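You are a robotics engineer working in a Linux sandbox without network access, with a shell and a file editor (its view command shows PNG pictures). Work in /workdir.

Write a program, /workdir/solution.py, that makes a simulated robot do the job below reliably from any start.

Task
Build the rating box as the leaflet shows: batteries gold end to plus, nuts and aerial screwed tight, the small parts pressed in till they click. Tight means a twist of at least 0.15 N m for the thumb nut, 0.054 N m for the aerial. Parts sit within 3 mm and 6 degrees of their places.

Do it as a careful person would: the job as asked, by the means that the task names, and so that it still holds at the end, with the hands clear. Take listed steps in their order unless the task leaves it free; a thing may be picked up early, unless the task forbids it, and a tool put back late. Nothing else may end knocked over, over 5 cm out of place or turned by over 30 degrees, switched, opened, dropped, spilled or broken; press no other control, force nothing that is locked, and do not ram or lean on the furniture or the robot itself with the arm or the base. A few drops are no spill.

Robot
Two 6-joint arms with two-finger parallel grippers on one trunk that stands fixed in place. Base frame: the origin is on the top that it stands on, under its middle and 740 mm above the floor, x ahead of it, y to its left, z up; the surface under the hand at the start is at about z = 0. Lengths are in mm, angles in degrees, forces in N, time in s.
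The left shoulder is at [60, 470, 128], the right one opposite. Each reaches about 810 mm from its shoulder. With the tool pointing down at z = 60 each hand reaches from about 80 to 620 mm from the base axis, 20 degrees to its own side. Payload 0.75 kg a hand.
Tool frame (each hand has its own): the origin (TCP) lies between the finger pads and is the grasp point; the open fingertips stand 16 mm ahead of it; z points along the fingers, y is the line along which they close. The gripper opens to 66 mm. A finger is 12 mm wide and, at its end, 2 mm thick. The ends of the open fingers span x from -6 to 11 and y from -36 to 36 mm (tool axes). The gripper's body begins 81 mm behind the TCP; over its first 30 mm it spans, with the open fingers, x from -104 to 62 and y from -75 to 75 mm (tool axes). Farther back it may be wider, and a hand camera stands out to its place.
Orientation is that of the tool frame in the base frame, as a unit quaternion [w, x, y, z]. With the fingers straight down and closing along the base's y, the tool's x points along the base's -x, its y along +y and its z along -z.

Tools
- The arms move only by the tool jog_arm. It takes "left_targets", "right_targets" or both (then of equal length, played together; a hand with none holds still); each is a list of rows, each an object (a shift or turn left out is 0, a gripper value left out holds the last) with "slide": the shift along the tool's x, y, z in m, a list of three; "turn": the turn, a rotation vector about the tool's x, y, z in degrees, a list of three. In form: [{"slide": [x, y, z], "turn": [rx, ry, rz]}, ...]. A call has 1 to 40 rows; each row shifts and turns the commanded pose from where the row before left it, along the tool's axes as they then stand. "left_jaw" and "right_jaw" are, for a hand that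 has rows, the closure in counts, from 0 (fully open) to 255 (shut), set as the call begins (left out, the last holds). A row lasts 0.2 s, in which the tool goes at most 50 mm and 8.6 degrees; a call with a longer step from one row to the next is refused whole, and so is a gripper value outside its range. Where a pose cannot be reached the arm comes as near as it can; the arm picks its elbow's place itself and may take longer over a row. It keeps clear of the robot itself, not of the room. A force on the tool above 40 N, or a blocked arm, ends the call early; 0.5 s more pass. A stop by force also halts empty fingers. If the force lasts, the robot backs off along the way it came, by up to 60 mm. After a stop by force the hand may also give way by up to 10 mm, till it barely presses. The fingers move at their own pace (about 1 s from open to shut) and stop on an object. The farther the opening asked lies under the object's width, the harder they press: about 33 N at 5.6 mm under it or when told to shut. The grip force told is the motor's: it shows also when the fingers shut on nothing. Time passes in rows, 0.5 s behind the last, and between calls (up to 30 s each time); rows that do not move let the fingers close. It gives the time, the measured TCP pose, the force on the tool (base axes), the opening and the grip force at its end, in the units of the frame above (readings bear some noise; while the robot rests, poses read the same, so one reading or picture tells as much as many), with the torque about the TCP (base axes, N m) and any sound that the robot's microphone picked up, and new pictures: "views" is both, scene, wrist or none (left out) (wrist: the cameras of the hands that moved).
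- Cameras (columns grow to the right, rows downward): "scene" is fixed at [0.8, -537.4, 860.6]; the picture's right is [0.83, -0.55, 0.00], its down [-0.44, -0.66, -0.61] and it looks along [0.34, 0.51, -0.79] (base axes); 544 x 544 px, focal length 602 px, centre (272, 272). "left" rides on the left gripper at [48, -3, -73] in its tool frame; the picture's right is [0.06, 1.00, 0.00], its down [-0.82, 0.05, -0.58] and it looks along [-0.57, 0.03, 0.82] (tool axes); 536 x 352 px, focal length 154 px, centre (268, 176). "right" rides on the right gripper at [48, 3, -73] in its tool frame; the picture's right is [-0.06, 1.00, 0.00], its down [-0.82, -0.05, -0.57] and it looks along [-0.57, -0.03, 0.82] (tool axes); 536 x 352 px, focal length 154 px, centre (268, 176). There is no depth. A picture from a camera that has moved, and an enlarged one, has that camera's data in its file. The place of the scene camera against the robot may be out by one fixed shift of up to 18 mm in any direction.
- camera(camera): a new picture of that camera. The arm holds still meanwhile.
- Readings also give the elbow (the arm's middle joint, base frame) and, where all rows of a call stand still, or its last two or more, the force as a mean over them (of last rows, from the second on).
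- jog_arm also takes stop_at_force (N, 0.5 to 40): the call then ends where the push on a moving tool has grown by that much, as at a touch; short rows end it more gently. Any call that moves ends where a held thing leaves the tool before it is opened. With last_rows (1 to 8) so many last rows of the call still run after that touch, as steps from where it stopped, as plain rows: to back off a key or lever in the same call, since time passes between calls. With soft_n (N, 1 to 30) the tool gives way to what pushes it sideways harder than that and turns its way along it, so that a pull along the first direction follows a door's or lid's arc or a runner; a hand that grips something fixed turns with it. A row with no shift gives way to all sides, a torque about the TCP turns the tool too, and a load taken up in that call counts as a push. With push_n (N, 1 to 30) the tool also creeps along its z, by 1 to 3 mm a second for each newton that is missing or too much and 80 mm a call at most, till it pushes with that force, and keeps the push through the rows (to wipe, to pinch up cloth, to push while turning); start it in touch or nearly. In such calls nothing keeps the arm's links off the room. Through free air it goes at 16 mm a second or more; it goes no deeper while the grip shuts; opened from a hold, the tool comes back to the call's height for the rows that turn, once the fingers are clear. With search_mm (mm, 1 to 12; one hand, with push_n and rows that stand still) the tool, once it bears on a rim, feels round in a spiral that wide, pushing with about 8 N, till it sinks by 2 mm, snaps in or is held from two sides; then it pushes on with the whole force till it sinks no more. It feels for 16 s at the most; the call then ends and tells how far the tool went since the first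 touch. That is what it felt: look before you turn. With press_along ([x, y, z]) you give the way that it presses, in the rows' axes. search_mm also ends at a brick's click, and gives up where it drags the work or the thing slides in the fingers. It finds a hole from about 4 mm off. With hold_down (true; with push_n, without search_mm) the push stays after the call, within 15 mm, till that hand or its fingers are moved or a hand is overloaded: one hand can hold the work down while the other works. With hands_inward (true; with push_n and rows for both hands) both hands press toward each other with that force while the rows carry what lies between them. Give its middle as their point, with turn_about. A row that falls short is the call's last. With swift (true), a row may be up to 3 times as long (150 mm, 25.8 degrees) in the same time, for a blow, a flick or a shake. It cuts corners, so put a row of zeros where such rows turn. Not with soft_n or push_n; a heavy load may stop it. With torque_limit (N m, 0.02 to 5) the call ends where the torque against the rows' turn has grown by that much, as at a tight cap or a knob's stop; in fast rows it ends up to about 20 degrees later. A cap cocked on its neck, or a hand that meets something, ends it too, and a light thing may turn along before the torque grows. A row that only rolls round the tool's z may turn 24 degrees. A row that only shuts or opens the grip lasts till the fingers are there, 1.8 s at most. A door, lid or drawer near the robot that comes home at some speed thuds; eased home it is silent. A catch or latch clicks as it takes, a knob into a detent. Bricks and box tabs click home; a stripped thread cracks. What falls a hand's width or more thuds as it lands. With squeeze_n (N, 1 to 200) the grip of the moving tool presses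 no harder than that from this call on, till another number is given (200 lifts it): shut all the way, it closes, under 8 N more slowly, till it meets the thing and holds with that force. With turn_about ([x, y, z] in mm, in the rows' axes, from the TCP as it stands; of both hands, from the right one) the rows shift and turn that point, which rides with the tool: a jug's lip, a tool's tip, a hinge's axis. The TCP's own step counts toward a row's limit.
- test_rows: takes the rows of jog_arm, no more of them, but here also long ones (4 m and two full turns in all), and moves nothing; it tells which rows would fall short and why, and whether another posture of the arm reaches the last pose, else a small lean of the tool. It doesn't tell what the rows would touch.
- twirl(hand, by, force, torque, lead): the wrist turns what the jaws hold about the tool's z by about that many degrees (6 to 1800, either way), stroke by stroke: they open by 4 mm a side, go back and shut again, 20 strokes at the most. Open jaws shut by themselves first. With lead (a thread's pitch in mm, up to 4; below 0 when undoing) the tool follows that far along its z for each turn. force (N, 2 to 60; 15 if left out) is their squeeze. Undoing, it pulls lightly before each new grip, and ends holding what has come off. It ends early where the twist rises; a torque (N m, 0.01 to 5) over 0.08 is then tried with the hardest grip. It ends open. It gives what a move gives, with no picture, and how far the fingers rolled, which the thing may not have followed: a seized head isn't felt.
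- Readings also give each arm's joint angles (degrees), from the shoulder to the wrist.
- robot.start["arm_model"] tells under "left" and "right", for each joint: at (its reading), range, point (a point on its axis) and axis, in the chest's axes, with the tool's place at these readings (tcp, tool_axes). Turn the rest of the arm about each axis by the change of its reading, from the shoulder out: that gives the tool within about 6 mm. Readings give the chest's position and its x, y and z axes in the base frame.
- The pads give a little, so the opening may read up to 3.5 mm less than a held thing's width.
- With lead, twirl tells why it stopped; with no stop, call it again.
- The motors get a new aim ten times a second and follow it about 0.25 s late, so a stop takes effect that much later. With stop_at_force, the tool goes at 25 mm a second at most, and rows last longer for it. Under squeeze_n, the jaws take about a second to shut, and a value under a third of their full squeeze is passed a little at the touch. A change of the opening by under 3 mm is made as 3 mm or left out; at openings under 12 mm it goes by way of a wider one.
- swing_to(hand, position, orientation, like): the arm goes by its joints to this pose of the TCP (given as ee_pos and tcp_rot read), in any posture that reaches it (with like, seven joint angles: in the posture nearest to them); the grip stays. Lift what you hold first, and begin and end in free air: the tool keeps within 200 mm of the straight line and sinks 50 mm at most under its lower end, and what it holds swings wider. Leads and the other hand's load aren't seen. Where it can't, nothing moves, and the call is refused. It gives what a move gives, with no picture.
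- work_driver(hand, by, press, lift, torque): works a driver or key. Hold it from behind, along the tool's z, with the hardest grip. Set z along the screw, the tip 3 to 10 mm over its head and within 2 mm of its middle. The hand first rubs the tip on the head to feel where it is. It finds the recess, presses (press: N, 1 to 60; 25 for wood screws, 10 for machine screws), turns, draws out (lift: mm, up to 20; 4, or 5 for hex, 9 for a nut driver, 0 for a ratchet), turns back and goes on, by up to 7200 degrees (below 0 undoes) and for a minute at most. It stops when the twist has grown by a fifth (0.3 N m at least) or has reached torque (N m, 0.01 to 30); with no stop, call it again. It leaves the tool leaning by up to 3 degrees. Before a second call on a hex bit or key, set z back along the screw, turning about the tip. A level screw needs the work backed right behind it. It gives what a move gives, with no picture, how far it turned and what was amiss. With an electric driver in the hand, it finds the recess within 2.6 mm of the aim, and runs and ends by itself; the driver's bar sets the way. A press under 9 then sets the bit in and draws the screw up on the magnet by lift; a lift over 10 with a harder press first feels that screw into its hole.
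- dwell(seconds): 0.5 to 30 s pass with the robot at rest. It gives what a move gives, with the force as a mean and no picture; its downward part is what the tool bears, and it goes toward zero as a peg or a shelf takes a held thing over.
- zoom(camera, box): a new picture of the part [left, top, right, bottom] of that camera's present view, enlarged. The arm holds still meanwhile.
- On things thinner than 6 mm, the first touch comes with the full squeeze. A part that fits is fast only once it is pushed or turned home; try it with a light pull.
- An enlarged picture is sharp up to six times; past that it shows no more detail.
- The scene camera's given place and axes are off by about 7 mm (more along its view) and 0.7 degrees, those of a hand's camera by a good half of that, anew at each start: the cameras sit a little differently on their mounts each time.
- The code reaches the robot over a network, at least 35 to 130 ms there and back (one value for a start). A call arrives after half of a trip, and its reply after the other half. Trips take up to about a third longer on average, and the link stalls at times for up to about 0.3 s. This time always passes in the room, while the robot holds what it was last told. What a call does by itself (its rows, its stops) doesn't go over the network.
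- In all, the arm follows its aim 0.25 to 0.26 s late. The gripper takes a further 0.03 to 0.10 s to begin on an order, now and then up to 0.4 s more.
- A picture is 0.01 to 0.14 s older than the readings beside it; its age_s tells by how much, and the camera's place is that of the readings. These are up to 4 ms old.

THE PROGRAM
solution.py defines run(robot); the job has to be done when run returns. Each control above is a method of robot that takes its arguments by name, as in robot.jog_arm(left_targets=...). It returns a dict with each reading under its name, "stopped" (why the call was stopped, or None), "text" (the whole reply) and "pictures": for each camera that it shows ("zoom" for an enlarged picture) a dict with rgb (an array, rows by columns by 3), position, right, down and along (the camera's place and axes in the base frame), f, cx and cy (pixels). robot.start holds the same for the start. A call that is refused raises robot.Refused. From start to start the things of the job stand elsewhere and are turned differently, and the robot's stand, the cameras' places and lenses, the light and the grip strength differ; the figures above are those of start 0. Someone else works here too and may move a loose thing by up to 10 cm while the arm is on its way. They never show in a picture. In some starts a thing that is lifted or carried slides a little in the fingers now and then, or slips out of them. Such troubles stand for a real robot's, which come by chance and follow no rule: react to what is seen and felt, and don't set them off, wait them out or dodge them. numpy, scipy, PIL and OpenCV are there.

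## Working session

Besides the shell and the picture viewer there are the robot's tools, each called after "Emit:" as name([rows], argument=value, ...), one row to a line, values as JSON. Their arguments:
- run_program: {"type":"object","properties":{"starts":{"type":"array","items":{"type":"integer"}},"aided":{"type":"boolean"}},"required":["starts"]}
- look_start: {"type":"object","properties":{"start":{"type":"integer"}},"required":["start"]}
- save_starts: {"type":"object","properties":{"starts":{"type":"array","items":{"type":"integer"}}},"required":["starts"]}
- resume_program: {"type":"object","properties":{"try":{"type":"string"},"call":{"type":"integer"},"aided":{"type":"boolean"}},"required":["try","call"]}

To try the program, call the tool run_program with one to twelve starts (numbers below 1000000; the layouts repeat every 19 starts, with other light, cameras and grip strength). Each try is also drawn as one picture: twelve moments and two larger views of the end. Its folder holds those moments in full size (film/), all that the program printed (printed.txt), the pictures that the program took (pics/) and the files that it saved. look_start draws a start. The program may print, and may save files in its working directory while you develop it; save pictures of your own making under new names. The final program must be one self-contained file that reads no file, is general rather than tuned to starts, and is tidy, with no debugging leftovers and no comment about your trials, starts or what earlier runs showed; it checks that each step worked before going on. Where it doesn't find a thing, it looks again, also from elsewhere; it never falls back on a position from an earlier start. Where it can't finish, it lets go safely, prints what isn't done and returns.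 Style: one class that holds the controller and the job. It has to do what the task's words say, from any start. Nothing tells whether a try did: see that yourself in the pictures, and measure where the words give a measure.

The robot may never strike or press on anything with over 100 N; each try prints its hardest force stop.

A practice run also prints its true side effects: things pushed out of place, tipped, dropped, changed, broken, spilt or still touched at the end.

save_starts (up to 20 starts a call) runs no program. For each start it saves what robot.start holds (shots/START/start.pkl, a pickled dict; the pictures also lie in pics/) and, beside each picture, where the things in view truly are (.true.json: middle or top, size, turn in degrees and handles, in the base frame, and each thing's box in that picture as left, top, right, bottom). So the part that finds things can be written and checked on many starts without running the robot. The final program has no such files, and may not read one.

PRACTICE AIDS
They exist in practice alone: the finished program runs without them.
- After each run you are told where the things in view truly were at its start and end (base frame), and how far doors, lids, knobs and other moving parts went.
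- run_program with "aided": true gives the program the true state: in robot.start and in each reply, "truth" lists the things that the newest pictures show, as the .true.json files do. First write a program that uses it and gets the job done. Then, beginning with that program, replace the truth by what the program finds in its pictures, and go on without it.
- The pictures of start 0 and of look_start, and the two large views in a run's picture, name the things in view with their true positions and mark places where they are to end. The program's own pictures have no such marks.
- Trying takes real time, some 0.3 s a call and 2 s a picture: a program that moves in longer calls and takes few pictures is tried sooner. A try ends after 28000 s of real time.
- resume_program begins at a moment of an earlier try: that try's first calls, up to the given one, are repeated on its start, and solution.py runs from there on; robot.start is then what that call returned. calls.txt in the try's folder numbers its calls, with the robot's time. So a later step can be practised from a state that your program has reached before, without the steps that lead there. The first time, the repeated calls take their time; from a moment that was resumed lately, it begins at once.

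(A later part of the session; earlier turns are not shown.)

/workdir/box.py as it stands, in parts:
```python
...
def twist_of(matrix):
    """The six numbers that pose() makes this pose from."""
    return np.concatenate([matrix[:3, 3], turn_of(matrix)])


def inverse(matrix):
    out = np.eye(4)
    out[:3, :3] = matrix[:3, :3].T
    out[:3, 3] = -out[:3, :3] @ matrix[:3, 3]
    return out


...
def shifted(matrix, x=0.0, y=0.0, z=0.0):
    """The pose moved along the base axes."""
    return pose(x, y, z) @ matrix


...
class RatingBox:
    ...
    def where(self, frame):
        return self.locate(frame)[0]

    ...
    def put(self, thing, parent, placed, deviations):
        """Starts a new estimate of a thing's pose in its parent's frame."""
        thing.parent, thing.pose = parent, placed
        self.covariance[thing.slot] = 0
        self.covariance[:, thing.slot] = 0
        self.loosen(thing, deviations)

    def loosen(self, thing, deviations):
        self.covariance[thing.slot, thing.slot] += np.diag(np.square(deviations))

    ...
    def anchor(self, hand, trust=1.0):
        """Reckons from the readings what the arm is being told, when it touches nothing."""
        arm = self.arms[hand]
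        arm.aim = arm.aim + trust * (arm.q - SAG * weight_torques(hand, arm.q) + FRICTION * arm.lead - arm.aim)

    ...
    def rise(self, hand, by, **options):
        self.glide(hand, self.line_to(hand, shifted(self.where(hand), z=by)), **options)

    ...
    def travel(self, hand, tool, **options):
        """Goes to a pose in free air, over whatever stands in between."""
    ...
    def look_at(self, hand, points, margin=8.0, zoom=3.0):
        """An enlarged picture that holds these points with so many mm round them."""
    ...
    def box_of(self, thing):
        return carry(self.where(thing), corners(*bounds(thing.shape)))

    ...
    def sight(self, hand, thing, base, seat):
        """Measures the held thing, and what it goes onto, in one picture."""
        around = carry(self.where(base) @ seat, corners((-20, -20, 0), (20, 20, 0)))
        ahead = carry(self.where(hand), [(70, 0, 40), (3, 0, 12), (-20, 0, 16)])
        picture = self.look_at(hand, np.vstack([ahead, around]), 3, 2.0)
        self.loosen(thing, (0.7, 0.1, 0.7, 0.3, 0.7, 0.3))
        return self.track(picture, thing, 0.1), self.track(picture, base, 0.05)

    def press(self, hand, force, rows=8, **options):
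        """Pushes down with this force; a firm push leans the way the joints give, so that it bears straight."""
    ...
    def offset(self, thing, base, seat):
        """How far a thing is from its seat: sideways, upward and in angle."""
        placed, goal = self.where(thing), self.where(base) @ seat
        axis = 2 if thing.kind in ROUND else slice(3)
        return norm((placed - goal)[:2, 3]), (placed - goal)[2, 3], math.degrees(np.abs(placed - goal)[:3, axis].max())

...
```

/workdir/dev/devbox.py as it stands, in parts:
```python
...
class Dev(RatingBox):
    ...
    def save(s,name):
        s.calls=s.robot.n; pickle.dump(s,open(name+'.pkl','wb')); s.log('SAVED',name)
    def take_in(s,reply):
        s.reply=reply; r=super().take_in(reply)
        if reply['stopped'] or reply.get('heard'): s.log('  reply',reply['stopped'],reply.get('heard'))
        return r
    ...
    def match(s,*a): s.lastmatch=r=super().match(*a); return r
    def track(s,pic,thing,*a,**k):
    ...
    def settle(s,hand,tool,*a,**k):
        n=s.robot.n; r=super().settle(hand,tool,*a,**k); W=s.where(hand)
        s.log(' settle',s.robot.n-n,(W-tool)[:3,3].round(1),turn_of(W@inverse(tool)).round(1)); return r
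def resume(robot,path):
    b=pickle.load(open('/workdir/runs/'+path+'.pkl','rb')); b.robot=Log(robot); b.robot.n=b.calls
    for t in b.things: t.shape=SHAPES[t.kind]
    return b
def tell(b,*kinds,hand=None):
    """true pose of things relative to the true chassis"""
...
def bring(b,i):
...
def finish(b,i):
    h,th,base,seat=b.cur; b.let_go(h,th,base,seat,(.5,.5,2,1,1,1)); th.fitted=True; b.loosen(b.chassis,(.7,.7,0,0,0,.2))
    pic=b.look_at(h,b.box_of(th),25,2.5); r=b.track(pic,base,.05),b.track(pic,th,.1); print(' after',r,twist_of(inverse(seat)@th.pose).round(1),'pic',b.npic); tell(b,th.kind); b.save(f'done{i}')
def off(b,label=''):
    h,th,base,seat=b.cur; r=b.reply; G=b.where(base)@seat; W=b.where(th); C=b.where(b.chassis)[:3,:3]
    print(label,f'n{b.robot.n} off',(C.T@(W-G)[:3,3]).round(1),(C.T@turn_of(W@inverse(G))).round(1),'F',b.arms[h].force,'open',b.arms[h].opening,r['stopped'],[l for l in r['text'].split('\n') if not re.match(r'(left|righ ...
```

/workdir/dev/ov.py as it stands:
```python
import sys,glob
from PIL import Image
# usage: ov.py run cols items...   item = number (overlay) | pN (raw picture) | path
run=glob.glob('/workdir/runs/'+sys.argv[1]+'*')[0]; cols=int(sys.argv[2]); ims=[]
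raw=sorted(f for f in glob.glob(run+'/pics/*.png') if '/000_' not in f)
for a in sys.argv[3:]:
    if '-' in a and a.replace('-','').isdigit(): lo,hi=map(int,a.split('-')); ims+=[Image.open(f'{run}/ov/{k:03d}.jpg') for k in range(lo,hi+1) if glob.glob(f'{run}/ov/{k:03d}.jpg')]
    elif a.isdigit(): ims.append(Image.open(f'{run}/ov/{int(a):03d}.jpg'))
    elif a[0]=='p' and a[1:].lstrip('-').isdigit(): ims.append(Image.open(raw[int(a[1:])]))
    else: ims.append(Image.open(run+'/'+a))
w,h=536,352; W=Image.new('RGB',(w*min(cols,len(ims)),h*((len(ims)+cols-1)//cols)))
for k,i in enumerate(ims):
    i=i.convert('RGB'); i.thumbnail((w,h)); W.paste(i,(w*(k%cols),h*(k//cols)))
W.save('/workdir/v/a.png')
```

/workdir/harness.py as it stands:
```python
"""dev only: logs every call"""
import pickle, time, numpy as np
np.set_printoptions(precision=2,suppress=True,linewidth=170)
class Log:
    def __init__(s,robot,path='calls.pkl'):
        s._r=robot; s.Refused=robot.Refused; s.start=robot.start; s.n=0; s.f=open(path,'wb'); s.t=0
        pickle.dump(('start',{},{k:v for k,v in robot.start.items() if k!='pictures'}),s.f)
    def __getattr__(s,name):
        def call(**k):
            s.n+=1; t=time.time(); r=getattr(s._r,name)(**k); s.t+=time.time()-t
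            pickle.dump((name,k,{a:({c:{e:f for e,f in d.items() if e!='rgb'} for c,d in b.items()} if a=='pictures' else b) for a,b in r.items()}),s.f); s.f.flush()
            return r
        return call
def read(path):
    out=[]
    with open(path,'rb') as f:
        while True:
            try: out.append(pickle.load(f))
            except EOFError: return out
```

```bash
cd /workdir; cat src/c_vision.py
```

```text
# ---------------------------------------------------------------- pictures

COLOURS = ("any", "dark", "pale", "metal", "red", "orange", "yellow", "brass", "green", "blue", "wood")
TABLE_X, TABLE_Y = (-70.0, 760.0), (-570.0, 570.0)  # where things are looked for


def ramp(values, none, full):
    return np.clip((values - none) / (full - none), 0, 1)


def colour_maps(rgb, free):
    """How well each pixel fits each colour, judged against the wood of the table."""
    hue, saturation, value = cv2.split(cv2.cvtColor(rgb / 255, cv2.COLOR_RGB2HSV))
    woody = free & (np.abs(hue - 33) < 13) & (saturation > 0.4) & (value > 0.18)
    wood_hue, wood_value = 33.0, 0.55
    if woody.mean() > 0.03:
        wood_hue, wood_value = np.median(hue[woody]), np.median(value[woody])
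    tint, light = wrap(hue - wood_hue), value / wood_value

    def band(low, high, soft):
        return ramp(tint, low - soft, low) * ramp(tint, high + soft, high)

    lit = ramp(light, 0.12, 0.25)
    grey = ramp(saturation, 0.45, 0.3)
    vivid = ramp(saturation, 0.62, 0.75) * lit
    maps = {
        "any": np.full_like(hue, 0.8),
        "dark": np.maximum(ramp(light, 0.5, 0.33), grey * ramp(light, 0.85, 0.6)),
        "pale": grey * ramp(light, 0.45, 0.7),
        "metal": np.maximum(grey * ramp(light, 0.3, 0.5), 0.4),
        "red": band(-45, -22, 6) * ramp(saturation, 0.4, 0.6) * lit,
        "orange": band(-16, -7, 4) * vivid * ramp(light, 0.5, 0.8),
        "yellow": band(8, 22, 4) * vivid * ramp(light, 0.7, 1.1),
        "brass": band(7, 22, 4) * vivid,
        "green": band(70, 140, 20) * ramp(saturation, 0.25, 0.45) * lit,
        "blue": ramp(np.abs(wrap(hue - 228)), 45, 25) * ramp(saturation, 0.3, 0.5),
        "wood": band(-5, 9, 4) * ramp(saturation, 0.22, 0.35) * ramp(light, 0.3, 0.45),
    }
    return np.array([maps[name] for name in COLOURS], np.float32)


def project(picture, points):
    """Columns and rows of points in the base frame; far outside for those behind the camera."""
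    local = carry(inverse(picture.camera), points)
    depth = np.where(local[..., 2:] > 5, local[..., 2:], 1e-3)
    return local[..., :2] / depth * picture.focus + picture.centre


def rays_through(picture, pixels):
    """Directions in the base frame, one mm of depth long."""
    return np.column_stack([(pixels - picture.centre) / picture.focus, np.ones(len(pixels))]) @ picture.camera[:3, :3].T


def pixel_at(image, pixels):
    """Row and column of the nearest pixels, and whether they lie in the picture."""
    height, width = image.shape[-2:]
    columns, rows = np.moveaxis(np.rint(np.clip(pixels, -9, 9999)).astype(int), -1, 0)
    inside = (columns > 1) & (columns < width - 2) & (rows > 1) & (rows < height - 2)
    return rows * inside, columns * inside, inside


def in_view(picture, points):
    rows, columns, inside = pixel_at(picture.free, project(picture, points))
    return inside & picture.free[rows, columns]


def blot(mask, picture, points, margin):
    """Clears the mask where the hull of these points shows."""
    hull = cv2.convexHull(np.clip(project(picture, points), -3e4, 3e4).astype(np.int32))
    layer = cv2.fillConvexPoly(np.zeros(mask.shape, np.uint8), hull, 1)
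    mask &= cv2.polylines(layer, [hull], True, 1, max(1, int(2 * margin))) == 0


def displaced(placed, change):
    """A pose shifted, and turned about its own origin, along the axes of its parent."""
    out = placed.copy()
    out[:3, 3] += change[:3]
    out[:3, :3] = rotation(change[3:]) @ placed[:3, :3]
    return out


def pattern_of(shape, hit, solid, points):
    """Sample points with the colours to expect there, from a grid of rays cast at a shape.

    A fringe of rays that missed is kept too, with the colour index -1.
    """
    fringe = cv2.dilate(hit.astype(np.uint8), np.ones((5, 5))).astype(bool) & ~hit
    colours = np.where(hit, np.array([COLOURS.index(part.colour) for part in shape])[solid], -1)
    keep = (hit | fringe) & (colours != 0)
    points, colours = points[keep], colours[keep]
    chosen = np.concatenate([np.flatnonzero(colours == colour)[::1 + (colours == colour).sum() // 110]
                             for colour in np.unique(colours)])
    counts = np.bincount(colours + 1)[colours[chosen] + 1]
    weights = counts ** 0.35 / np.bincount(colours[chosen] + 1)[colours[chosen] + 1]
    return SimpleNamespace(points=points[chosen], colours=colours[chosen], weights=weights / weights.sum())


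def pattern_from_above(shape, rest):
    """The pattern of a shape that lies in this pose, as seen from straight above."""
    box = carry(rest, corners(*bounds(shape)))
    step = max(np.sqrt(np.ptp(box[:, 0]) * np.ptp(box[:, 1])) / 60, 1.6)
    low, high = box.min(0) - 3 * step, box.max(0) + 3 * step
    xs, ys = np.mgrid[low[0]:high[0]:step, low[1]:high[1]:step]
    origins = np.column_stack([xs.ravel(), ys.ravel(), np.full(xs.size, 500.0)])
    depth, solid = first_hit(shape, carry(inverse(rest), origins), np.tile(-rest[2, :3], (xs.size, 1)))
    hit = np.isfinite(depth).reshape(xs.shape)
    heights = np.where(hit, 500 - depth.reshape(xs.shape), 0).astype(np.float32)
    heights = np.where(hit, heights, cv2.dilate(heights, np.ones((5, 5))))
    return pattern_of(shape, hit, solid.reshape(xs.shape), np.dstack([xs, ys, heights]))


def pattern_in(picture, shape, placed):
    """The pattern of a shape as this picture would show it, or None if it is out of view."""
    box = project(picture, carry(placed, corners(*bounds(shape))))
    size = np.array(picture.free.shape[::-1])
    low, high = np.maximum(box.min(0), -0.1 * size), np.minimum(box.max(0), 1.1 * size)
    if (high - low < 3).any():
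        return None
    step = max(math.sqrt(np.prod(high - low)) / (24 if len(shape) < 4 else 70), 1.0)
    columns, rows = np.mgrid[low[0] - 3 * step:high[0] + 3 * step:step, low[1] - 3 * step:high[1] + 3 * step:step]
    rays = rays_through(picture, np.column_stack([columns.ravel(), rows.ravel()]))
    eye = picture.camera[:3, 3]
    depth, solid = first_hit(shape, carry(inverse(placed), eye), rays @ placed[:3, :3])
    hit = np.isfinite(depth).reshape(rows.shape)
    if hit.sum() < 12:
        return None
    depth = np.where(hit, depth.reshape(rows.shape), 0).astype(np.float32)
    depth = np.where(hit, depth, cv2.dilate(depth, np.ones((5, 5))))
    return pattern_of(shape, hit, solid.reshape(rows.shape), eye + rays.reshape(*rows.shape, 3) * depth[..., None])


def likeness(picture, pattern, points, surround):
    """How well the picture shows the pattern at each of these sets of points, from 0 to 1."""
    rows, columns, inside = pixel_at(picture.free, project(picture, points))
    fits = np.where(pattern.colours < 0, surround[rows, columns], picture.colours[pattern.colours, rows, columns])
    return np.where(inside & picture.free[rows, columns], fits, 0.5) @ pattern.weights


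def root_of(spread):
    values, vectors = np.linalg.eigh(spread)
    return vectors * np.sqrt(np.maximum(values, 0))


def likeness_after(picture, pattern, origin, changes, surround):
    turns = Rotation.from_rotvec(changes[:, 3:], degrees=True).as_matrix()
    return likeness(picture, pattern, (pattern.points - origin) @ turns.transpose(0, 2, 1) + origin + changes[:, None, :3], surround)


def best_change(picture, pattern, origin, spread, surround, chance):
    """The likeliest displacement of a pattern within a covariance, by narrowing down random draws."""
    scale = root_of(spread)
    middle, width = np.zeros(6), 1.2 * np.eye(6)
    for count in (500, 250, 200, 150, 100):
        draws = np.clip(np.vstack([middle, middle + chance.standard_normal((count, 6)) @ width.T]), -3.2, 3.2)
        scores = likeness_after(picture, pattern, origin, draws @ scale.T, surround)
        best = np.argsort(0.002 * (draws ** 2).sum(1) - scores)[:16]
        middle = draws[best[0]]
        width = np.linalg.cholesky(0.9 * np.cov(draws[best].T) + 0.06 * width @ width.T)
    return scale @ middle, scores[best[0]]


def edge_offsets(picture, points, directions, reach):
    """For points on edges: the image normals, and how far along them and how clear the edge is."""
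    pixels = project(picture, points)
    tangents = project(picture, points + 0.01 * directions) - pixels
    tangents /= np.linalg.norm(tangents, axis=1, keepdims=True) + 1e-12
    normals = tangents[:, ::-1] * (1, -1)
    steps = np.arange(-math.ceil(reach) - 1, math.ceil(reach) + 1.1, 0.5)
    profile = 0
    for aside in (-1.3, 0.0, 1.3):
        at = (pixels[:, None] + steps[:, None] * normals[:, None] + aside * tangents[:, None]).astype(np.float32)
        profile = profile + cv2.remap(picture.rgb, at[..., 0], at[..., 1], cv2.INTER_LINEAR, None, cv2.BORDER_REPLICATE) / 3
    slope = np.linalg.norm(profile[:, 2:] - profile[:, :-2], axis=2)
    strength = (slope / np.sqrt(profile[:, 1:-1].mean(2) + 12))[:, 1:-1]
    peaks = (slope[:, 1:-1] >= slope[:, :-2]) & (slope[:, 1:-1] > slope[:, 2:])
    merit = peaks * np.sqrt(ramp(strength, 0.25, 2.5)) * np.exp(-0.5 * (steps[2:-2] / (0.8 * reach)) ** 2)
    each, best = np.arange(len(points)), merit.argmax(1)
    before, top, after = (slope[each, best + shift] for shift in range(3))
    offsets = steps[best + 2] + np.clip(0.25 * (before - after) / np.minimum(before - 2 * top + after, -1e-6), -0.3, 0.3)
    return normals, offsets, ramp(strength[each, best], 0.3, 0.9) * peaks[each, best]


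def fit_edges(picture, edges, origin, spread, change, reaches):
    """Refines a displacement about an origin, searching ever nearer round the edges (as outline gives them).

    The result holds the displacement, what the edges tell about it in information form,
    and the share that fits, in which short edges count for more than their length.
    """
    for reach in reaches:
        moved = displaced(pose(*origin), change)
        points = carry(moved, edges[:, :3] - origin)
        normals, offsets, clearness = edge_offsets(picture, points, edges[:, 3:6] @ moved[:3, :3].T, reach)
        clearness *= in_view(picture, points)
        local = carry(inverse(picture.camera), points)
        pull = np.column_stack([normals, -(normals * local[:, :2]).sum(1) / local[:, 2]])
        pull = (pull * picture.focus / local[:, 2:]) @ picture.camera[:3, :3].T
        effects = np.hstack([pull, np.radians(np.cross(points - moved[:3, 3], pull))])
        wanted = offsets + effects @ change
        noise = max(0.6, reach / 3.5)
        for _ in range(3):
            weights = clearness / (noise ** 2 + (wanted - effects @ change) ** 2)
            certainty, evidence = effects.T @ (weights[:, None] * effects), effects.T @ (weights * wanted)
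            change = spread @ np.linalg.solve(np.eye(6) + certainty @ spread, evidence)
    numbers = edges[:, 6].astype(int)
    fits = np.minimum(2 * clearness, 1) * ramp(np.abs(wanted - effects @ change), 1.8, 0.6)
    share = np.average(fits, weights=(np.bincount(numbers)[numbers] + 10) ** -0.5)
    return SimpleNamespace(change=change, certainty=certainty, evidence=evidence, share=share, extent=np.ptp(points, axis=0).max())


def placed_edges(placed, edges):
    return np.column_stack([carry(placed, edges[:, :3]), edges[:, 3:6] @ placed[:3, :3].T, edges[:, 6]])


def table_guesses(picture, kind, rest, allowed, surround):
    """The poses on the table at which the picture is most like this thing, lying as in rest."""
    pattern = pattern_from_above(SHAPES[kind], rest)
    own = pattern.points[pattern.colours >= 0]
    width, length = np.sort(np.ptp(own[:, :2], axis=0))
    step = np.clip(width / 5, 3.0, 16.0)
    spins = kind in ROUND and abs(rest[2, 2]) > 0.99
    yaw_step = 360.0 if spins else math.degrees(2 * step / length)
    middle = own.mean(0)
    cells = np.mgrid[TABLE_X[0]:TABLE_X[1]:step, TABLE_Y[0]:TABLE_Y[1]:step, 0:1].reshape(3, -1).T
    rows, columns, inside = pixel_at(allowed, project(picture, cells + (0, 0, middle[2])))
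    coloured = cv2.dilate(picture.colours[COLOURS.index(OWN_COLOUR[kind])] * allowed, np.ones((7, 7)))
    cells = cells[inside & allowed[rows, columns] & (coloured[rows, columns] > 0.5)]
    if not len(cells):
        return []
    yaws = np.arange(0, 360, yaw_step)
    turned = [(pattern.points - middle * (1, 1, 0)) @ rotation((0, 0, yaw)).T for yaw in yaws]
    scores = np.array([likeness(picture, pattern, cells[:, None] + points, surround) for points in turned])
    guesses = []
    while len(guesses) < 4 and scores.max() > 0.55:
        yaw, cell = np.unravel_index(scores.argmax(), scores.shape)
        guesses.append(pose(*cells[cell], rz=yaws[yaw]) @ pose(*-middle[:2]) @ rest)
        near = np.linalg.norm(cells - cells[cell], axis=1) < max(0.8 * width, 0.3 * length)
        scores[np.ix_(np.abs(wrap(yaws - yaws[yaw])) < 50, near)] = 0
    return [(guess, (0.6 * step, 0.6 * step, 0, 0, 0, 0 if spins else 0.6 * yaw_step)) for guess in guesses]


# ---------------------------------------------------------------- the room as a map of heights

GRID_ORIGIN, GRID_STEP, GRID_SIZE = np.array([-200.0, -760.0]), 2.0, (560, 760)
GAPS = (0, 2, 4, 8, 14, 24)  # the sideways clearances that are told apart


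def cells_of(points):
    """The indices of the map's cells under these points."""
    cells = np.rint((points[..., :2] - GRID_ORIGIN) / GRID_STEP).astype(int)
    return tuple(np.moveaxis(np.clip(cells, 0, np.array(GRID_SIZE) - 1), -1, 0))


def grid_points():
    xs, ys = np.indices(GRID_SIZE) * GRID_STEP + GRID_ORIGIN[:, None, None]
    return np.dstack([xs, ys, np.zeros(GRID_SIZE)])


def widened(layer, radius):
    return cv2.dilate(layer, cv2.getStructuringElement(cv2.MORPH_ELLIPSE, (2 * round(radius / GRID_STEP) + 1,) * 2))


def height_map(bodies):
    """The height of the topmost of these (shape, pose) over each cell."""
    heights = np.zeros(GRID_SIZE, np.float32)
    points = grid_points() + (0, 0, 1000)
    for shape, placed in bodies:
        window = tuple(slice(index.min(), index.max() + 1) for index in cells_of(carry(placed, corners(*bounds(shape)))))
        origins = carry(inverse(placed), points[window].reshape(-1, 3))
        depth = first_hit(shape, origins, np.tile(-placed[2, :3], (len(origins), 1)))[0]
        heights[window] = np.maximum(heights[window], 1000 - depth.reshape(heights[window].shape))
    return heights


def clearance(room, clouds, margins):
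    """The widest of GAPS that each cloud of points keeps from the room; -1 where it runs into it."""
    cells = cells_of(clouds)
    levels = sum(((clouds[..., 2] - margins) > layer[cells]).all(-1).astype(int) for layer in room)
    return np.array((-1,) + GAPS)[levels]


def leaflet_foot(covered):
    """The pose of the leaflet's lower edge, from a map with 1 for paper and -1 for bare table; None if there is none."""
    probes = np.mgrid[-28:100:8, -244:245:12].reshape(2, -1).T
    inside = (probes[:, 0] > 0) & (np.abs(probes[:, 1]) < 210)
    weights = np.where(inside, 1 / inside.sum(), -1 / (~inside).sum())
    places = np.mgrid[250:680:6, -400:401:10].reshape(2, -1).T
    yaws = np.arange(-24, 25, 3)
    scores = np.array([covered[cells_of(places[:, None] + probes @ rotation((0, 0, yaw))[:2, :2].T)] @ weights for yaw in yaws])
    yaw, place = np.unravel_index(scores.argmax(), scores.shape)
    return pose(*places[place], rz=yaws[yaw]) if scores.max() > 0.9 else None
```

```bash
cd /workdir; python dev/ov.py 032 2 46 48 50 52; ls v | head -40; ls start0 start0/pics
```

```text
a.png
b.png
start0:
pics

start0/pics:
000_left.json
000_left.png
000_right.json
000_right.png
000_scene.json
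000_scene.png
```

View /workdir/v/a.png

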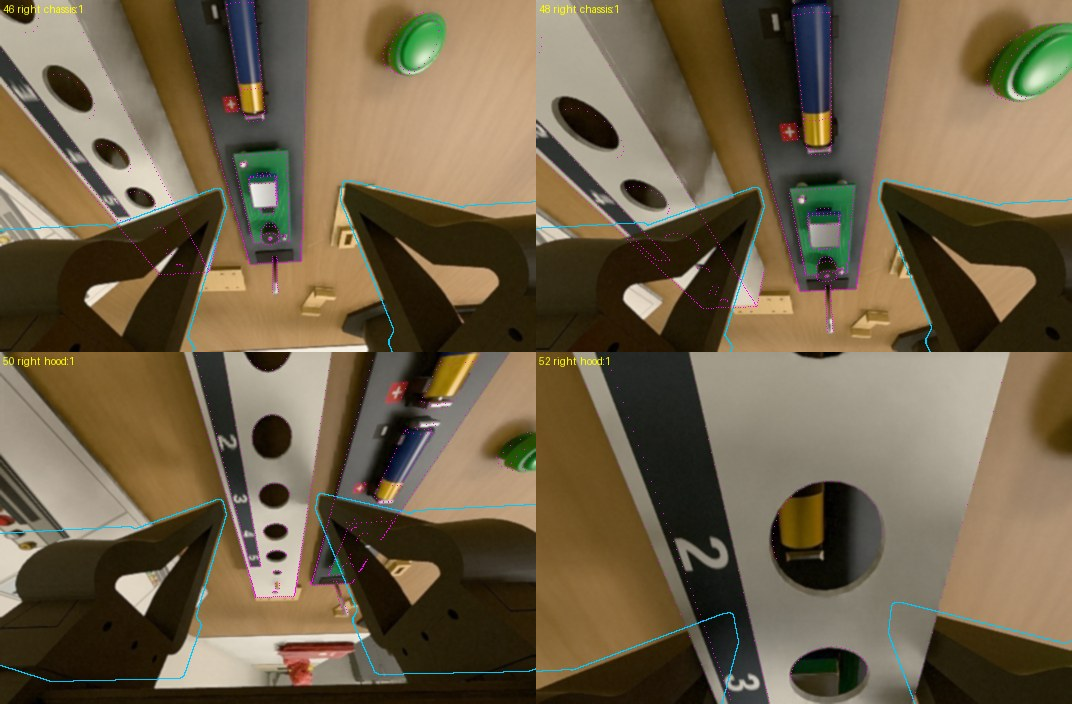

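```bash
cd /workdir; cat > solution.py <<'E'
import sys; sys.path[:0]=['/workdir/dev']
from devbox import *
def run(robot):
    b=resume(robot,'032_start2/hover5'); h,th,base,seat=b.cur
    b.press(h,4); off(b,'press4')
    r=b.press(h,8,rows=2,search_mm=5); off(b,'search'); tell(b,'hood')
    if b.offset(th,base,seat)[1]>12: return
    b.press(h,8); off(b,'press8'); tell(b,'hood')
    finish(b,5)
E
```

```text
(no output)
```

Emit:
resume_program(try="032_start2", call=188, aided=true)

```text
start 2: the program ran to its end; ended at 394 s after 9 calls; force stops 0; side effects: none; picture: runs/033_start2/film.png
truly, at the start (base frame, mm): rating box chassis middle [296.0, 46.0, 33.0], turned 90.0 degrees; circuit board middle [232.0, 347.0, 22.0], turned -108.0 degrees; rating box hood middle [393.0, 8.0, 28.0], turned 89.0 degrees; battery middle [373.0, 258.0, 15.0], turned -94.0 degrees; battery middle [423.0, 255.0, 15.0], turned -94.0 degrees; radio module middle [356.0, 328.0, 8.0], turned 180.0 degrees; buzzer middle [468.0, 161.0, 8.0], turned 106.0 degrees; thumb nut middle [134.0, -181.0, 9.0], turned -107.0 degrees; thumb nut middle [282.0, -194.0, 9.0], turned -138.0 degrees; red push button middle [337.0, -233.0, 12.0], turned 146.0 degrees; orange push button middle [92.0, -297.0, 12.0], turned 159.0 degrees; yellow push button middle [410.0, -228.0, 12.0], turned 18.0 degrees; green push button middle [196.0, 2.0, 12.0], turned -51.0 degrees; blue push button middle [503.0, -268.0, 12.0], turned 147.0 degrees; volume knob middle [312.0, -350.0, 9.0], turned 124.0 degrees; lamp lens middle [226.0, -312.0, 10.0], turned 95.0 degrees
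truly, at the end (base frame, mm): rating box chassis middle [296.0, 45.0, 33.0], turned 90.0 degrees; circuit board middle [295.0, 106.0, 24.0], turned 90.0 degrees; rating box hood middle [295.0, 46.0, 38.0], turned 89.0 degrees; battery middle [295.0, -62.0, 21.0], turned 90.0 degrees; battery middle [295.0, 2.0, 21.0], turned 89.0 degrees; radio module middle [295.0, 82.0, 31.0], turned 89.0 degrees; buzzer middle [296.0, 134.0, 31.0], turned 37.0 degrees; thumb nut middle [134.0, -181.0, 9.0], turned -107.0 degrees; thumb nut middle [282.0, -194.0, 9.0], turned -138.0 degrees; red push button middle [337.0, -233.0, 12.0], turned 146.0 degrees; orange push button middle [92.0, -297.0, 12.0], turned 159.0 degrees; green push button middle [196.0, 2.0, 12.0], turned -51.0 degrees; blue push button middle [503.0, -268.0, 12.0], turned 147.0 degrees; volume knob middle [312.0, -350.0, 9.0], turned 124.0 degrees; lamp lens middle [226.0, -312.0, 10.0], turned 95.0 degrees; aerial middle [217.0, -252.0, 42.0], turned -155.0 degrees
press4 n189 off [ 1.4 -0.7 15.1] [-0.1 -0.3  0. ] F [-0.3  0.   2. ] open 55.4 None []
search n190 off [-2.4  0.2 -0.1] [-0.2 -0.6 -0.1] F [1.6 1.3 2.8] open 55.4 stopped in row 2 (right hand): it sank and bears again, or is held from two sides; the commanded pose is now the measured one ['the right tool went since the first touch: [-0.9, -3.9, -15.2]', 'stopped in row 2 (right hand): it sank and bears again, or is held from two sides; the commanded pose is now the measured one']
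  chassis [296.0, 45.0, 33.0] 90.0 | rating box hood [ 0.  1. 38.] -1.0 0 
press8 n192 off [-1.4 -0.2 -0.3] [-0.2 -0.9 -0.2] F [-1.3 -2.   7.8] open 55.4 None []
  chassis [296.0, 45.0, 33.0] 90.0 | rating box hood [ 1.  1. 38.] -1.0 0 
 after (False, True) [-0.1  0.   0.1 -0.  -0.5 -0.1] pic 53
  chassis [296.0, 45.0, 33.0] 90.0 | rating box hood [ 1.  1. 38.] -1.0 0
```

```bash
cd /workdir; grep SAVED runs/033_start2/log.txt; cat > solution.py <<'E'
import sys; sys.path[:0]=['/workdir/dev']
from devbox import *
def run(robot):
    b=resume(robot,'033_start2/done5')
    h,th,base,seat=bring(b,6); off(b,'hover')
    b.press(h,4); off(b,'press4');
    b.press(h,8); off(b,'press8'); tell(b,'nut'); b.sight(h,th,base,seat); b.save('on6')
E
```

```text
197 SAVED done5
```

Emit:
resume_program(try="033_start2", call=197, aided=true)

```text
start 2: the program ran to its end; ended at 431 s after 19 calls; force stops 0; side effects: rating nut1 is still touched; picture: runs/034_start2/film.png
truly, at the start (base frame, mm): rating box chassis middle [296.0, 46.0, 33.0], turned 90.0 degrees; circuit board middle [232.0, 347.0, 22.0], turned -108.0 degrees; rating box hood middle [393.0, 8.0, 28.0], turned 89.0 degrees; battery middle [373.0, 258.0, 15.0], turned -94.0 degrees; battery middle [423.0, 255.0, 15.0], turned -94.0 degrees; radio module middle [356.0, 328.0, 8.0], turned 180.0 degrees; buzzer middle [468.0, 161.0, 8.0], turned 106.0 degrees; thumb nut middle [134.0, -181.0, 9.0], turned -107.0 degrees; thumb nut middle [282.0, -194.0, 9.0], turned -138.0 degrees; red push button middle [337.0, -233.0, 12.0], turned 146.0 degrees; orange push button middle [92.0, -297.0, 12.0], turned 159.0 degrees; yellow push button middle [410.0, -228.0, 12.0], turned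 18.0 degrees; green push button middle [196.0, 2.0, 12.0], turned -51.0 degrees; blue push button middle [503.0, -268.0, 12.0], turned 147.0 degrees; volume knob middle [312.0, -350.0, 9.0], turned 124.0 degrees; lamp lens middle [226.0, -312.0, 10.0], turned 95.0 degrees
truly, at the end (base frame, mm): rating box chassis middle [296.0, 45.0, 33.0], turned 90.0 degrees; circuit board middle [295.0, 106.0, 24.0], turned 90.0 degrees; rating box hood middle [295.0, 46.0, 38.0], turned 89.0 degrees; radio module middle [295.0, 82.0, 31.0], turned 89.0 degrees; thumb nut middle [134.0, -181.0, 9.0], turned -107.0 degrees; thumb nut middle [294.0, -107.0, 68.0], turned -124.0 degrees; red push button middle [337.0, -233.0, 12.0], turned 146.0 degrees; orange push button middle [92.0, -297.0, 12.0], turned 159.0 degrees; yellow push button middle [410.0, -228.0, 12.0], turned 18.0 degrees; green push button middle [196.0, 2.0, 12.0], turned -51.0 degrees; blue push button middle [503.0, -268.0, 12.0], turned 147.0 degrees; volume knob middle [312.0, -350.0, 9.0], turned 124.0 degrees; lamp lens middle [226.0, -312.0, 10.0], turned 95.0 degrees; aerial middle [217.0, -252.0, 42.0], turned -155.0 degrees; aerial holder middle [206.0, -227.0, 6.0], turned -65.0 degrees; board rest middle [233.0, 346.0, 9.0], turned -108.0 degrees
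6 nut right final True pick True opening 20.8 pic 55
(True, True) in hand [-0.1 -0.1  0.6 -0.5 -0.3 -0.1] pic 57
hover n212 off [ 0.   0.  14.5] [0.1 0.1 0. ] F [-0.4 -0.3  0.2] open 20.8 None []
press4 n213 off [-0.5 -0.9  6.1] [ 0.1  0.1 -0.1] F [-0.2  0.8  7.5] open 20.8 None []
press8 n214 off [-0.6 -0.9  6.1] [ 0.1 -0.  -0.1] F [-1.1  0.2  7.8] open 20.8 None []
  chassis [296.0, 45.0, 33.0] 90.0 | thumb nut [-152.    2.   68.] 146.0 0
```

```bash
cd /workdir; cat runs/034_start2/log.txt; python dev/ov.py 034 3 54-62
```

```text
199  pic54 nut True score 0.88 share 0.83 moved [ 0.2 -2.8 -0.6 -0.2  0.2 -1.2]
201  settle 2 [ 0.4 -0.8  1.2] [ 0.  -0.1  0.1]
202  pic55 nut True score 0.87 share 0.74 moved [ 0.7  0.2 -0.2 -0.   0.  -0.1]
203  settle 1 [ 0.2  0.  -0.7] [-0.1  0.2 -0.1]
208  pic56 nut True score 0.75 share 0.84 moved [-0.1 -0.1 -0.4  0.3  0.4  0. ]
208  pic56 hood True score 0.81 share 0.98 moved [ 2.1  1.   0.7  0.2 -0.1 -0.1]
209  settle 1 [-0.   0.   2.1] [ 0.7 -0.  -0.3]
210  pic57 nut True score 0.79 share 0.85 moved [ 0.   0.1 -0.2  0.1  0.1  0. ]
210  pic57 hood True score 0.79 share 0.96 moved [ 0.4  0.2  0.1  0.   0.  -0. ]
212  settle 2 [-0.   0.2 -0. ] [-0.1  0.1  0. ]
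212 SAVED hover6
216  pic58 nut True score 0.83 share 0.88 moved [-0.  -0.  -0.1 -0.2  0.1 -0. ]
216  pic58 hood True score 0.74 share 0.98 moved [ 0.   0.  -0.   0.   0.1 -0. ]
216 SAVED on6
```

View /workdir/v/a.png

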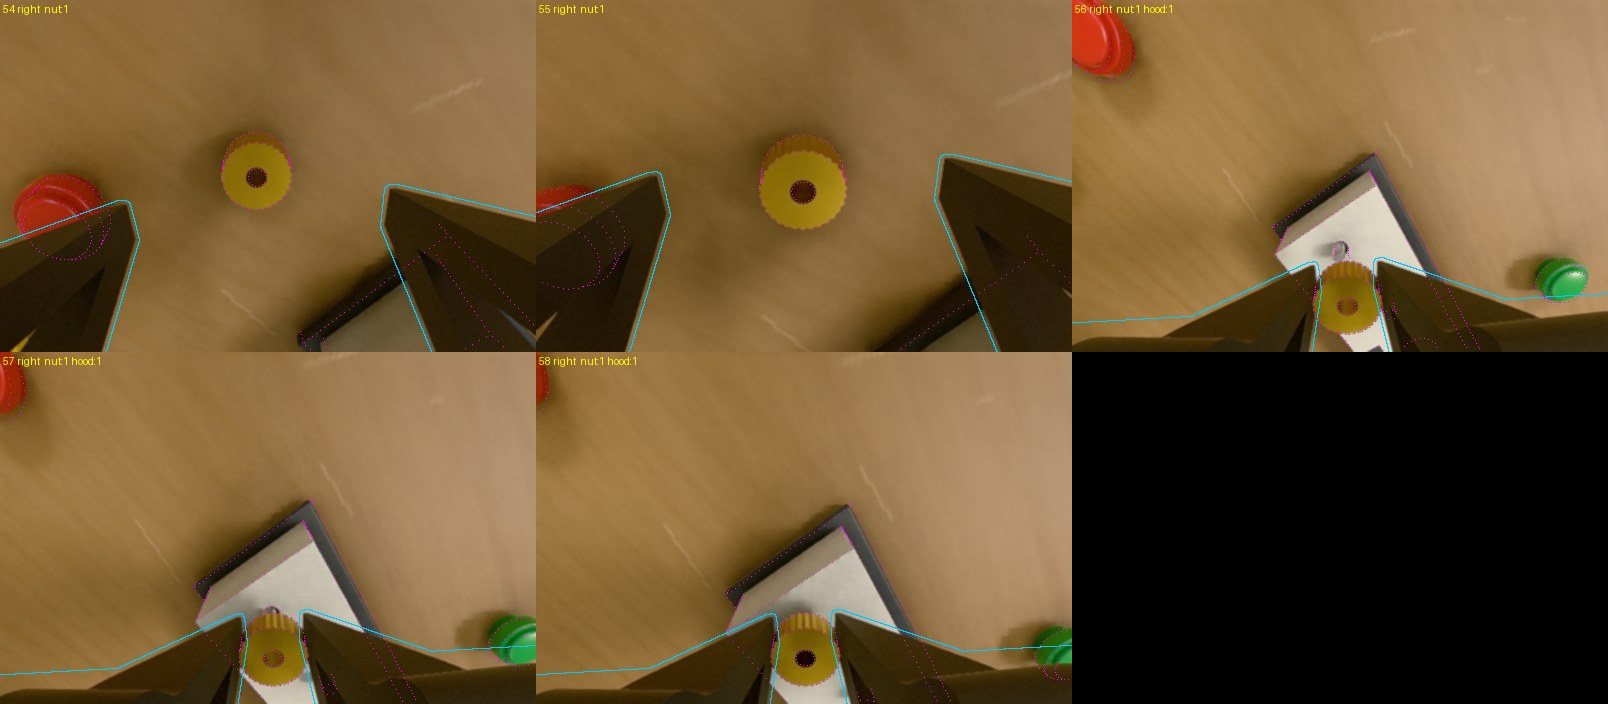

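```bash
cd /workdir; cat > solution.py <<'E'
import sys; sys.path[:0]=['/workdir/dev']
from devbox import *
def run(robot):
    b=resume(robot,'034_start2/on6'); h,th,base,seat=b.cur
    for k,by in enumerate((360,720,1800)):
        r=b.take_in(b.robot.twirl(hand=h,by=by,torque=.2,lead=1.0)); b.anchor(h); off(b,'twirl'); print(r['time_s'],b.arms[h].q,r[h+'_wrist_torque'],[k for k in r if not re.match('left|right|chest',k)]); tell(b,'nut')
        b.look_at(h,b.box_of(th),15)
        if r['stopped']: break
    b.save('tw')
E
```

```text
(no output)
```

Emit:
resume_program(try="034_start2", call=216, aided=true)

```text
start 2: the program ran to its end; ended at 573 s after 9 calls; force stops 0; side effects: rating hood is still touched; picture: runs/035_start2/film.png
truly, at the start (base frame, mm): rating box chassis middle [296.0, 46.0, 33.0], turned 90.0 degrees; circuit board middle [232.0, 347.0, 22.0], turned -108.0 degrees; rating box hood middle [393.0, 8.0, 28.0], turned 89.0 degrees; battery middle [373.0, 258.0, 15.0], turned -94.0 degrees; battery middle [423.0, 255.0, 15.0], turned -94.0 degrees; radio module middle [356.0, 328.0, 8.0], turned 180.0 degrees; buzzer middle [468.0, 161.0, 8.0], turned 106.0 degrees; thumb nut middle [134.0, -181.0, 9.0], turned -107.0 degrees; thumb nut middle [282.0, -194.0, 9.0], turned -138.0 degrees; red push button middle [337.0, -233.0, 12.0], turned 146.0 degrees; orange push button middle [92.0, -297.0, 12.0], turned 159.0 degrees; yellow push button middle [410.0, -228.0, 12.0], turned 18.0 degrees; green push button middle [196.0, 2.0, 12.0], turned -51.0 degrees; blue push button middle [503.0, -268.0, 12.0], turned 147.0 degrees; volume knob middle [312.0, -350.0, 9.0], turned 124.0 degrees; lamp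 lens middle [226.0, -312.0, 10.0], turned 95.0 degrees
truly, at the end (base frame, mm): rating box chassis middle [295.0, 45.0, 33.0], turned 89.0 degrees; circuit board middle [295.0, 106.0, 24.0], turned 89.0 degrees; rating box hood middle [294.0, 45.0, 38.0], turned 89.0 degrees; battery middle [293.0, -63.0, 21.0], turned 89.0 degrees; battery middle [294.0, 1.0, 21.0], turned 88.0 degrees; radio module middle [294.0, 81.0, 31.0], turned 88.0 degrees; thumb nut middle [134.0, -181.0, 9.0], turned -107.0 degrees; thumb nut middle [292.0, -107.0, 62.0], turned -97.0 degrees; red push button middle [337.0, -233.0, 12.0], turned 146.0 degrees; orange push button middle [92.0, -297.0, 12.0], turned 159.0 degrees; yellow push button middle [410.0, -228.0, 12.0], turned 18.0 degrees; green push button middle [196.0, 2.0, 12.0], turned -51.0 degrees; volume knob middle [312.0, -350.0, 9.0], turned 124.0 degrees; lamp lens middle [226.0, -312.0, 10.0], turned 95.0 degrees; aerial middle [217.0, -252.0, 42.0], turned -155.0 degrees; aerial holder middle [206.0, -227.0, 6.0], turned -65.0 degrees
twirl n217 off [ 1.1 -1.2  6.3] [0.3 0.9 2. ] F [-1.4 -1.1 -0.7] open 33.1 None ['fingers rolled: 360.0', 'strokes: 4']
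459.7 [56.01 19.17 92.64  3.53 69.25  2.55] [0.0, 0.0, -0.01] ['stopped', 'text', 'time_s', 'fingers rolled', 'strokes', 'truth', 'pictures']
  chassis [296.0, 45.0, 33.0] 90.0 | thumb nut [-152.    2.   67.] 147.0 0 
twirl n220 off [-1.6 -0.8 -1.2] [0.5 1.  4.8] F [1.1 0.1 0.1] open 33.5 None ['fingers rolled: 720.0', 'strokes: 6']
509.6 [55.78 19.34 93.93  3.68 67.92 -0.58] [-0.02, 0.01, 0.02] ['stopped', 'text', 'time_s', 'fingers rolled', 'strokes', 'truth', 'pictures']
  chassis [295.0, 45.0, 33.0] 89.0 | thumb nut [-152.    -1.7   65. ] 146.0 0 
twirl n223 off [ 0.8 -2.  -4.6] [  -0.    -0.9 -141.7] F [0.6 0.1 0.4] open 32.5 None ['fingers rolled: 1050.0', 'strokes: 7']
572.8 [ 56.01  19.5   94.39   3.39  66.41 146.29] [-0.03, -0.01, 0.01] ['stopped', 'text', 'time_s', 'fingers rolled', 'strokes', 'truth', 'pictures']
  chassis [295.0, 45.0, 33.0] 89.0 | thumb nut [-152.     0.3   62. ] 174.0 0
```

```bash
cd /workdir; grep SAVED runs/035_start2/log.txt; tail -12 runs/035_start2/calls.txt; python - <<'E'
import harness
L=harness.read('runs/035_start2/calls.pkl')
for n,k,r in L[-3:]:
    print(n,k); print(r['text'][:900] if n=='twirl' else [t for t in r.get('truth',[]) if 'nut' in t['name']])
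E
python dev/ov.py 035 3 59-61
```

```text
225 SAVED tw
214 430.4 s jog_arm
215 430.5 s camera
216 430.6 s zoom
217 459.7 s twirl
218 459.8 s camera
219 459.9 s zoom
220 509.6 s twirl
221 509.6 s camera
222 509.7 s zoom
223 572.8 s twirl
224 572.9 s camera
225 572.9 s zoom
twirl {'hand': 'right', 'by': 1800, 'torque': 0.2, 'lead': 1.0}
time_s: 572.8
left_ee_pos: [233.1, 429.3, 246.2]
left_tcp_rot: [-0.007, -0.009, 1.0, 0.019]
left_wrist_force: [0.5, 0.1, 0.4]
left_mean force: [-0.18, 0.0, -0.13]
left_wrist_torque: [0.0, -0.03, -0.03]
left_opening: 25.5
left_grip_force: 0.1
left_joint angles: [15.4, -33.4, 0.0, 116.8, -1.9, 98.0, 16.1]
left_elbow: [-51.1, 501.2, 411.0]
right_ee_pos: [291.2, -107.7, 70.0]
right_tcp_rot: [-0.026, 0.717, 0.697, -0.008]
right_wrist_force: [0.6, 0.1, 0.4]
right_mean force: [0.33, 0.07, 0.49]
right_wrist_torque: [-0.03, -0.01, 0.01]
right_opening: 32.5
right_grip_force: 0.0
right_joint angles: [56.0, 19.5, 0.0, 94.4, 3.4, 66.4, 146.3]
right_elbow: [147.0, -339.9, 391.3]
chest position: [0.1, -0.1, 128.0]
chest axes: [[1.0, 0.0, 0.0], [0.0, 1.0, 0.0], [0.0, 0.0, 1.0]]
fingers rolled: 1050.0
strokes: 7
camera {'camera': 'scene'}
[{'name': 'thumb nut', 'centre': [134.0, -181.0, 9.0], 'size': [22.0, 22.0, 18.0], 'yaw': -107.0, 'tilt': 0, 'foot_top_z': [0.0, 18.0]}, {'name': 'thumb nut', 'centre': [292.0, -107.0, 62.0], 'size': [22.0, 22.0, 18.0], 'yaw': -97.0, 'tilt': 0, 'foot_top_z': [53.0, 71.0]}]
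zoom {'camera': 'right', 'box': [183, 105, 362, 222]}
[{'name': 'thumb nut', 'centre': [134.0, -181.0, 9.0], 'size': [22.0, 22.0, 18.0], 'yaw': -107.0, 'tilt': 0, 'foot_top_z': [0.0, 18.0]}, {'name': 'thumb nut', 'centre': [292.0, -107.0, 62.0], 'size': [22.0, 22.0, 18.0], 'yaw': -97.0, 'tilt': 0, 'foot_top_z': [53.0, 71.0]}]
```

View /workdir/v/a.png

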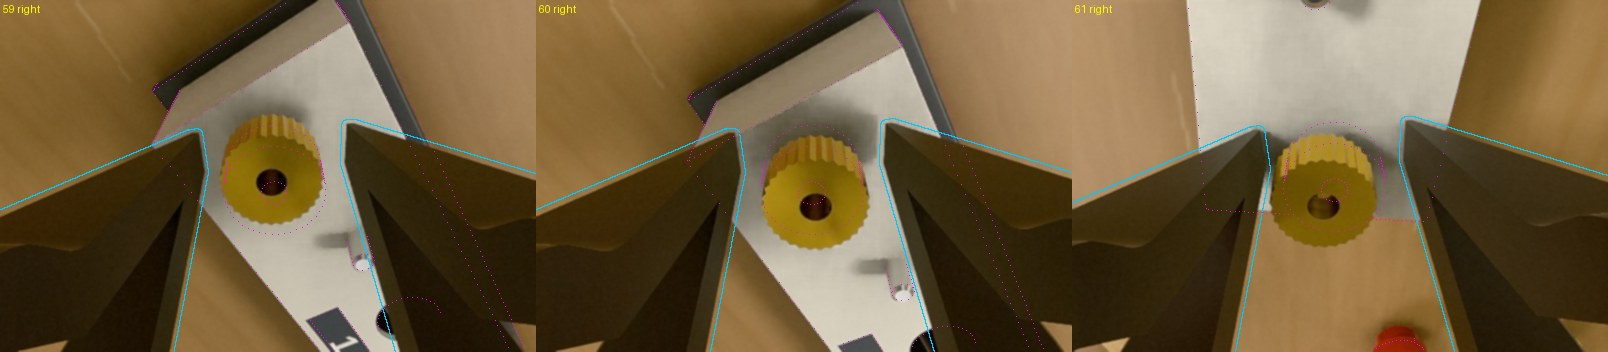

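```bash
cd /workdir; cat > solution.py <<'E'
import sys; sys.path[:0]=['/workdir/dev']
from devbox import *
def run(robot):
    b=resume(robot,'035_start2/tw'); h,th,base,seat=b.cur; grip=inverse(th.pose)
    b.arms[h].load=None; b.put(th,base,seat,(.3,.3,2,.5,.5,0)); b.rise(h,8)
    b.travel(h,shifted(b.where(th)@grip,z=8))
    for k,by in enumerate((360,360,360)):
        b.loosen(b.chassis,(1.5,1.5,0,0,0,.4)); pic=b.look_at(h,b.box_of(th),25,2.5); print(b.track(pic,base,.05),b.track(pic,th,.1),twist_of(inverse(seat)@th.pose))
        b.settle(h,b.where(base)@seat@grip,.7)
        r=b.take_in(b.robot.twirl(hand=h,by=by,torque=.2,lead=1.0)); b.anchor(h); off(b,'twirl'); print(r['time_s'],b.arms[h].q,r[h+'_wrist_torque'],twist_of(inverse(b.where(th)@grip)@b.where(h))); tell(b,'nut')
        if r['stopped'] and k: break
    b.save('tw')
E
```

```text
(no output)
```

Emit:
resume_program(try="035_start2", call=225, aided=true)

```text
start 2: the program ran to its end; ended at 660 s after 12 calls; force stops 0; side effects: rating hood is still touched; picture: runs/036_start2/film.png
truly, at the start (base frame, mm): rating box chassis middle [296.0, 46.0, 33.0], turned 90.0 degrees; circuit board middle [232.0, 347.0, 22.0], turned -108.0 degrees; rating box hood middle [393.0, 8.0, 28.0], turned 89.0 degrees; battery middle [373.0, 258.0, 15.0], turned -94.0 degrees; battery middle [423.0, 255.0, 15.0], turned -94.0 degrees; radio module middle [356.0, 328.0, 8.0], turned 180.0 degrees; buzzer middle [468.0, 161.0, 8.0], turned 106.0 degrees; thumb nut middle [134.0, -181.0, 9.0], turned -107.0 degrees; thumb nut middle [282.0, -194.0, 9.0], turned -138.0 degrees; red push button middle [337.0, -233.0, 12.0], turned 146.0 degrees; orange push button middle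 [92.0, -297.0, 12.0], turned 159.0 degrees; yellow push button middle [410.0, -228.0, 12.0], turned 18.0 degrees; green push button middle [196.0, 2.0, 12.0], turned -51.0 degrees; blue push button middle [503.0, -268.0, 12.0], turned 147.0 degrees; volume knob middle [312.0, -350.0, 9.0], turned 124.0 degrees; lamp lens middle [226.0, -312.0, 10.0], turned 95.0 degrees
truly, at the end (base frame, mm): rating box chassis middle [297.0, 44.0, 33.0], turned 90.0 degrees; circuit board middle [296.0, 104.0, 24.0], turned 90.0 degrees; rating box hood middle [296.0, 44.0, 38.0], turned 90.0 degrees; battery middle [296.0, -64.0, 21.0], turned 90.0 degrees; battery middle [296.0, 0.0, 21.0], turned 89.0 degrees; radio module middle [296.0, 80.0, 31.0], turned 89.0 degrees; thumb nut middle [134.0, -181.0, 9.0], turned -107.0 degrees; thumb nut middle [296.0, -108.0, 62.0], turned -134.0 degrees; red push button middle [337.0, -233.0, 12.0], turned 146.0 degrees; orange push button middle [92.0, -297.0, 12.0], turned 159.0 degrees; yellow push button middle [410.0, -228.0, 12.0], turned 18.0 degrees; green push button middle [196.0, 2.0, 12.0], turned -51.0 degrees; blue push button middle [503.0, -268.0, 12.0], turned 147.0 degrees; volume knob middle [312.0, -350.0, 9.0], turned 124.0 degrees; lamp lens middle [226.0, -312.0, 10.0], turned 95.0 degrees; aerial middle [217.0, -252.0, 42.0], turned -155.0 degrees
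True True [ 0.01 -0.07  0.07  0.04  0.15  0.  ]
twirl n231 off [-0.  -0.1  0.1] [0.1 0.1 0. ] F [ 1.1  0.2 -0.5] open 65.9 the twist at the wrist rose to the torque asked for ['fingers rolled: 139.0', 'strokes: 3', 'stopped: the twist at the wrist rose to the torque asked for']
617.5 [ 55.69  20.41  91.84   3.8   69.51 119.65] [-0.03, 0.01, 0.01] [ -5.88  -2.81  -0.89   1.46   0.49 115.36]
  chassis [298.0, 46.0, 33.0] 90.0 | thumb nut [-152.    0.   62.] 138.0 0 
True True [ 0.04 -0.13 -0.11  0.17  0.04  0.  ]
twirl n236 off [-0.  -0.1 -0.1] [ 0.2 -0.   0. ] F [0.2 0.8 0.1] open 65.9 the twist at the wrist rose to the torque asked for ['fingers rolled: 107.0', 'strokes: 3', 'stopped: the twist at the wrist rose to the torque asked for']
659.9 [55.17 20.07 92.13  3.62 69.49 52.54] [-0.04, -0.02, -0.02] [ 0.2  -3.47 -2.15  1.2   1.36 49.54]
  chassis [297.0, 44.0, 33.0] 90.0 | thumb nut [-152.    1.   62.] 136.0 0
```

```bash
cd /workdir; grep SAVED runs/036_start2/log.txt; cat > solution.py <<'E'
import sys; sys.path[:0]=['/workdir/dev']
from devbox import *
def run(robot):
    b=resume(robot,'036_start2/tw'); h,th,base,seat=b.cur; grip=inverse(resume(robot,'035_start2/tw').cur[1].pose)
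    for k,tq in enumerate((.25,.32,.45)):
        b.rise(h,8)
        b.travel(h,shifted(b.where(th)@grip,z=8))
        b.loosen(b.chassis,(3.5,3.5,0,0,0,1.4)); pic=b.look_at(h,b.box_of(th),25,2.5); print(b.track(pic,base,.05),b.track(pic,th,.1),twist_of(inverse(seat)@th.pose))
        b.settle(h,shifted(b.where(base)@seat@grip,z=1.5),.7)
        r=b.take_in(b.robot.twirl(hand=h,by=120,torque=tq,lead=1.0)); b.anchor(h); off(b,'twirl'); print(r['time_s'],b.arms[h].q,r[h+'_wrist_torque'],twist_of(inverse(b.where(th)@grip)@b.where(h))); tell(b,'nut')
E
```

```text
237 SAVED tw
```

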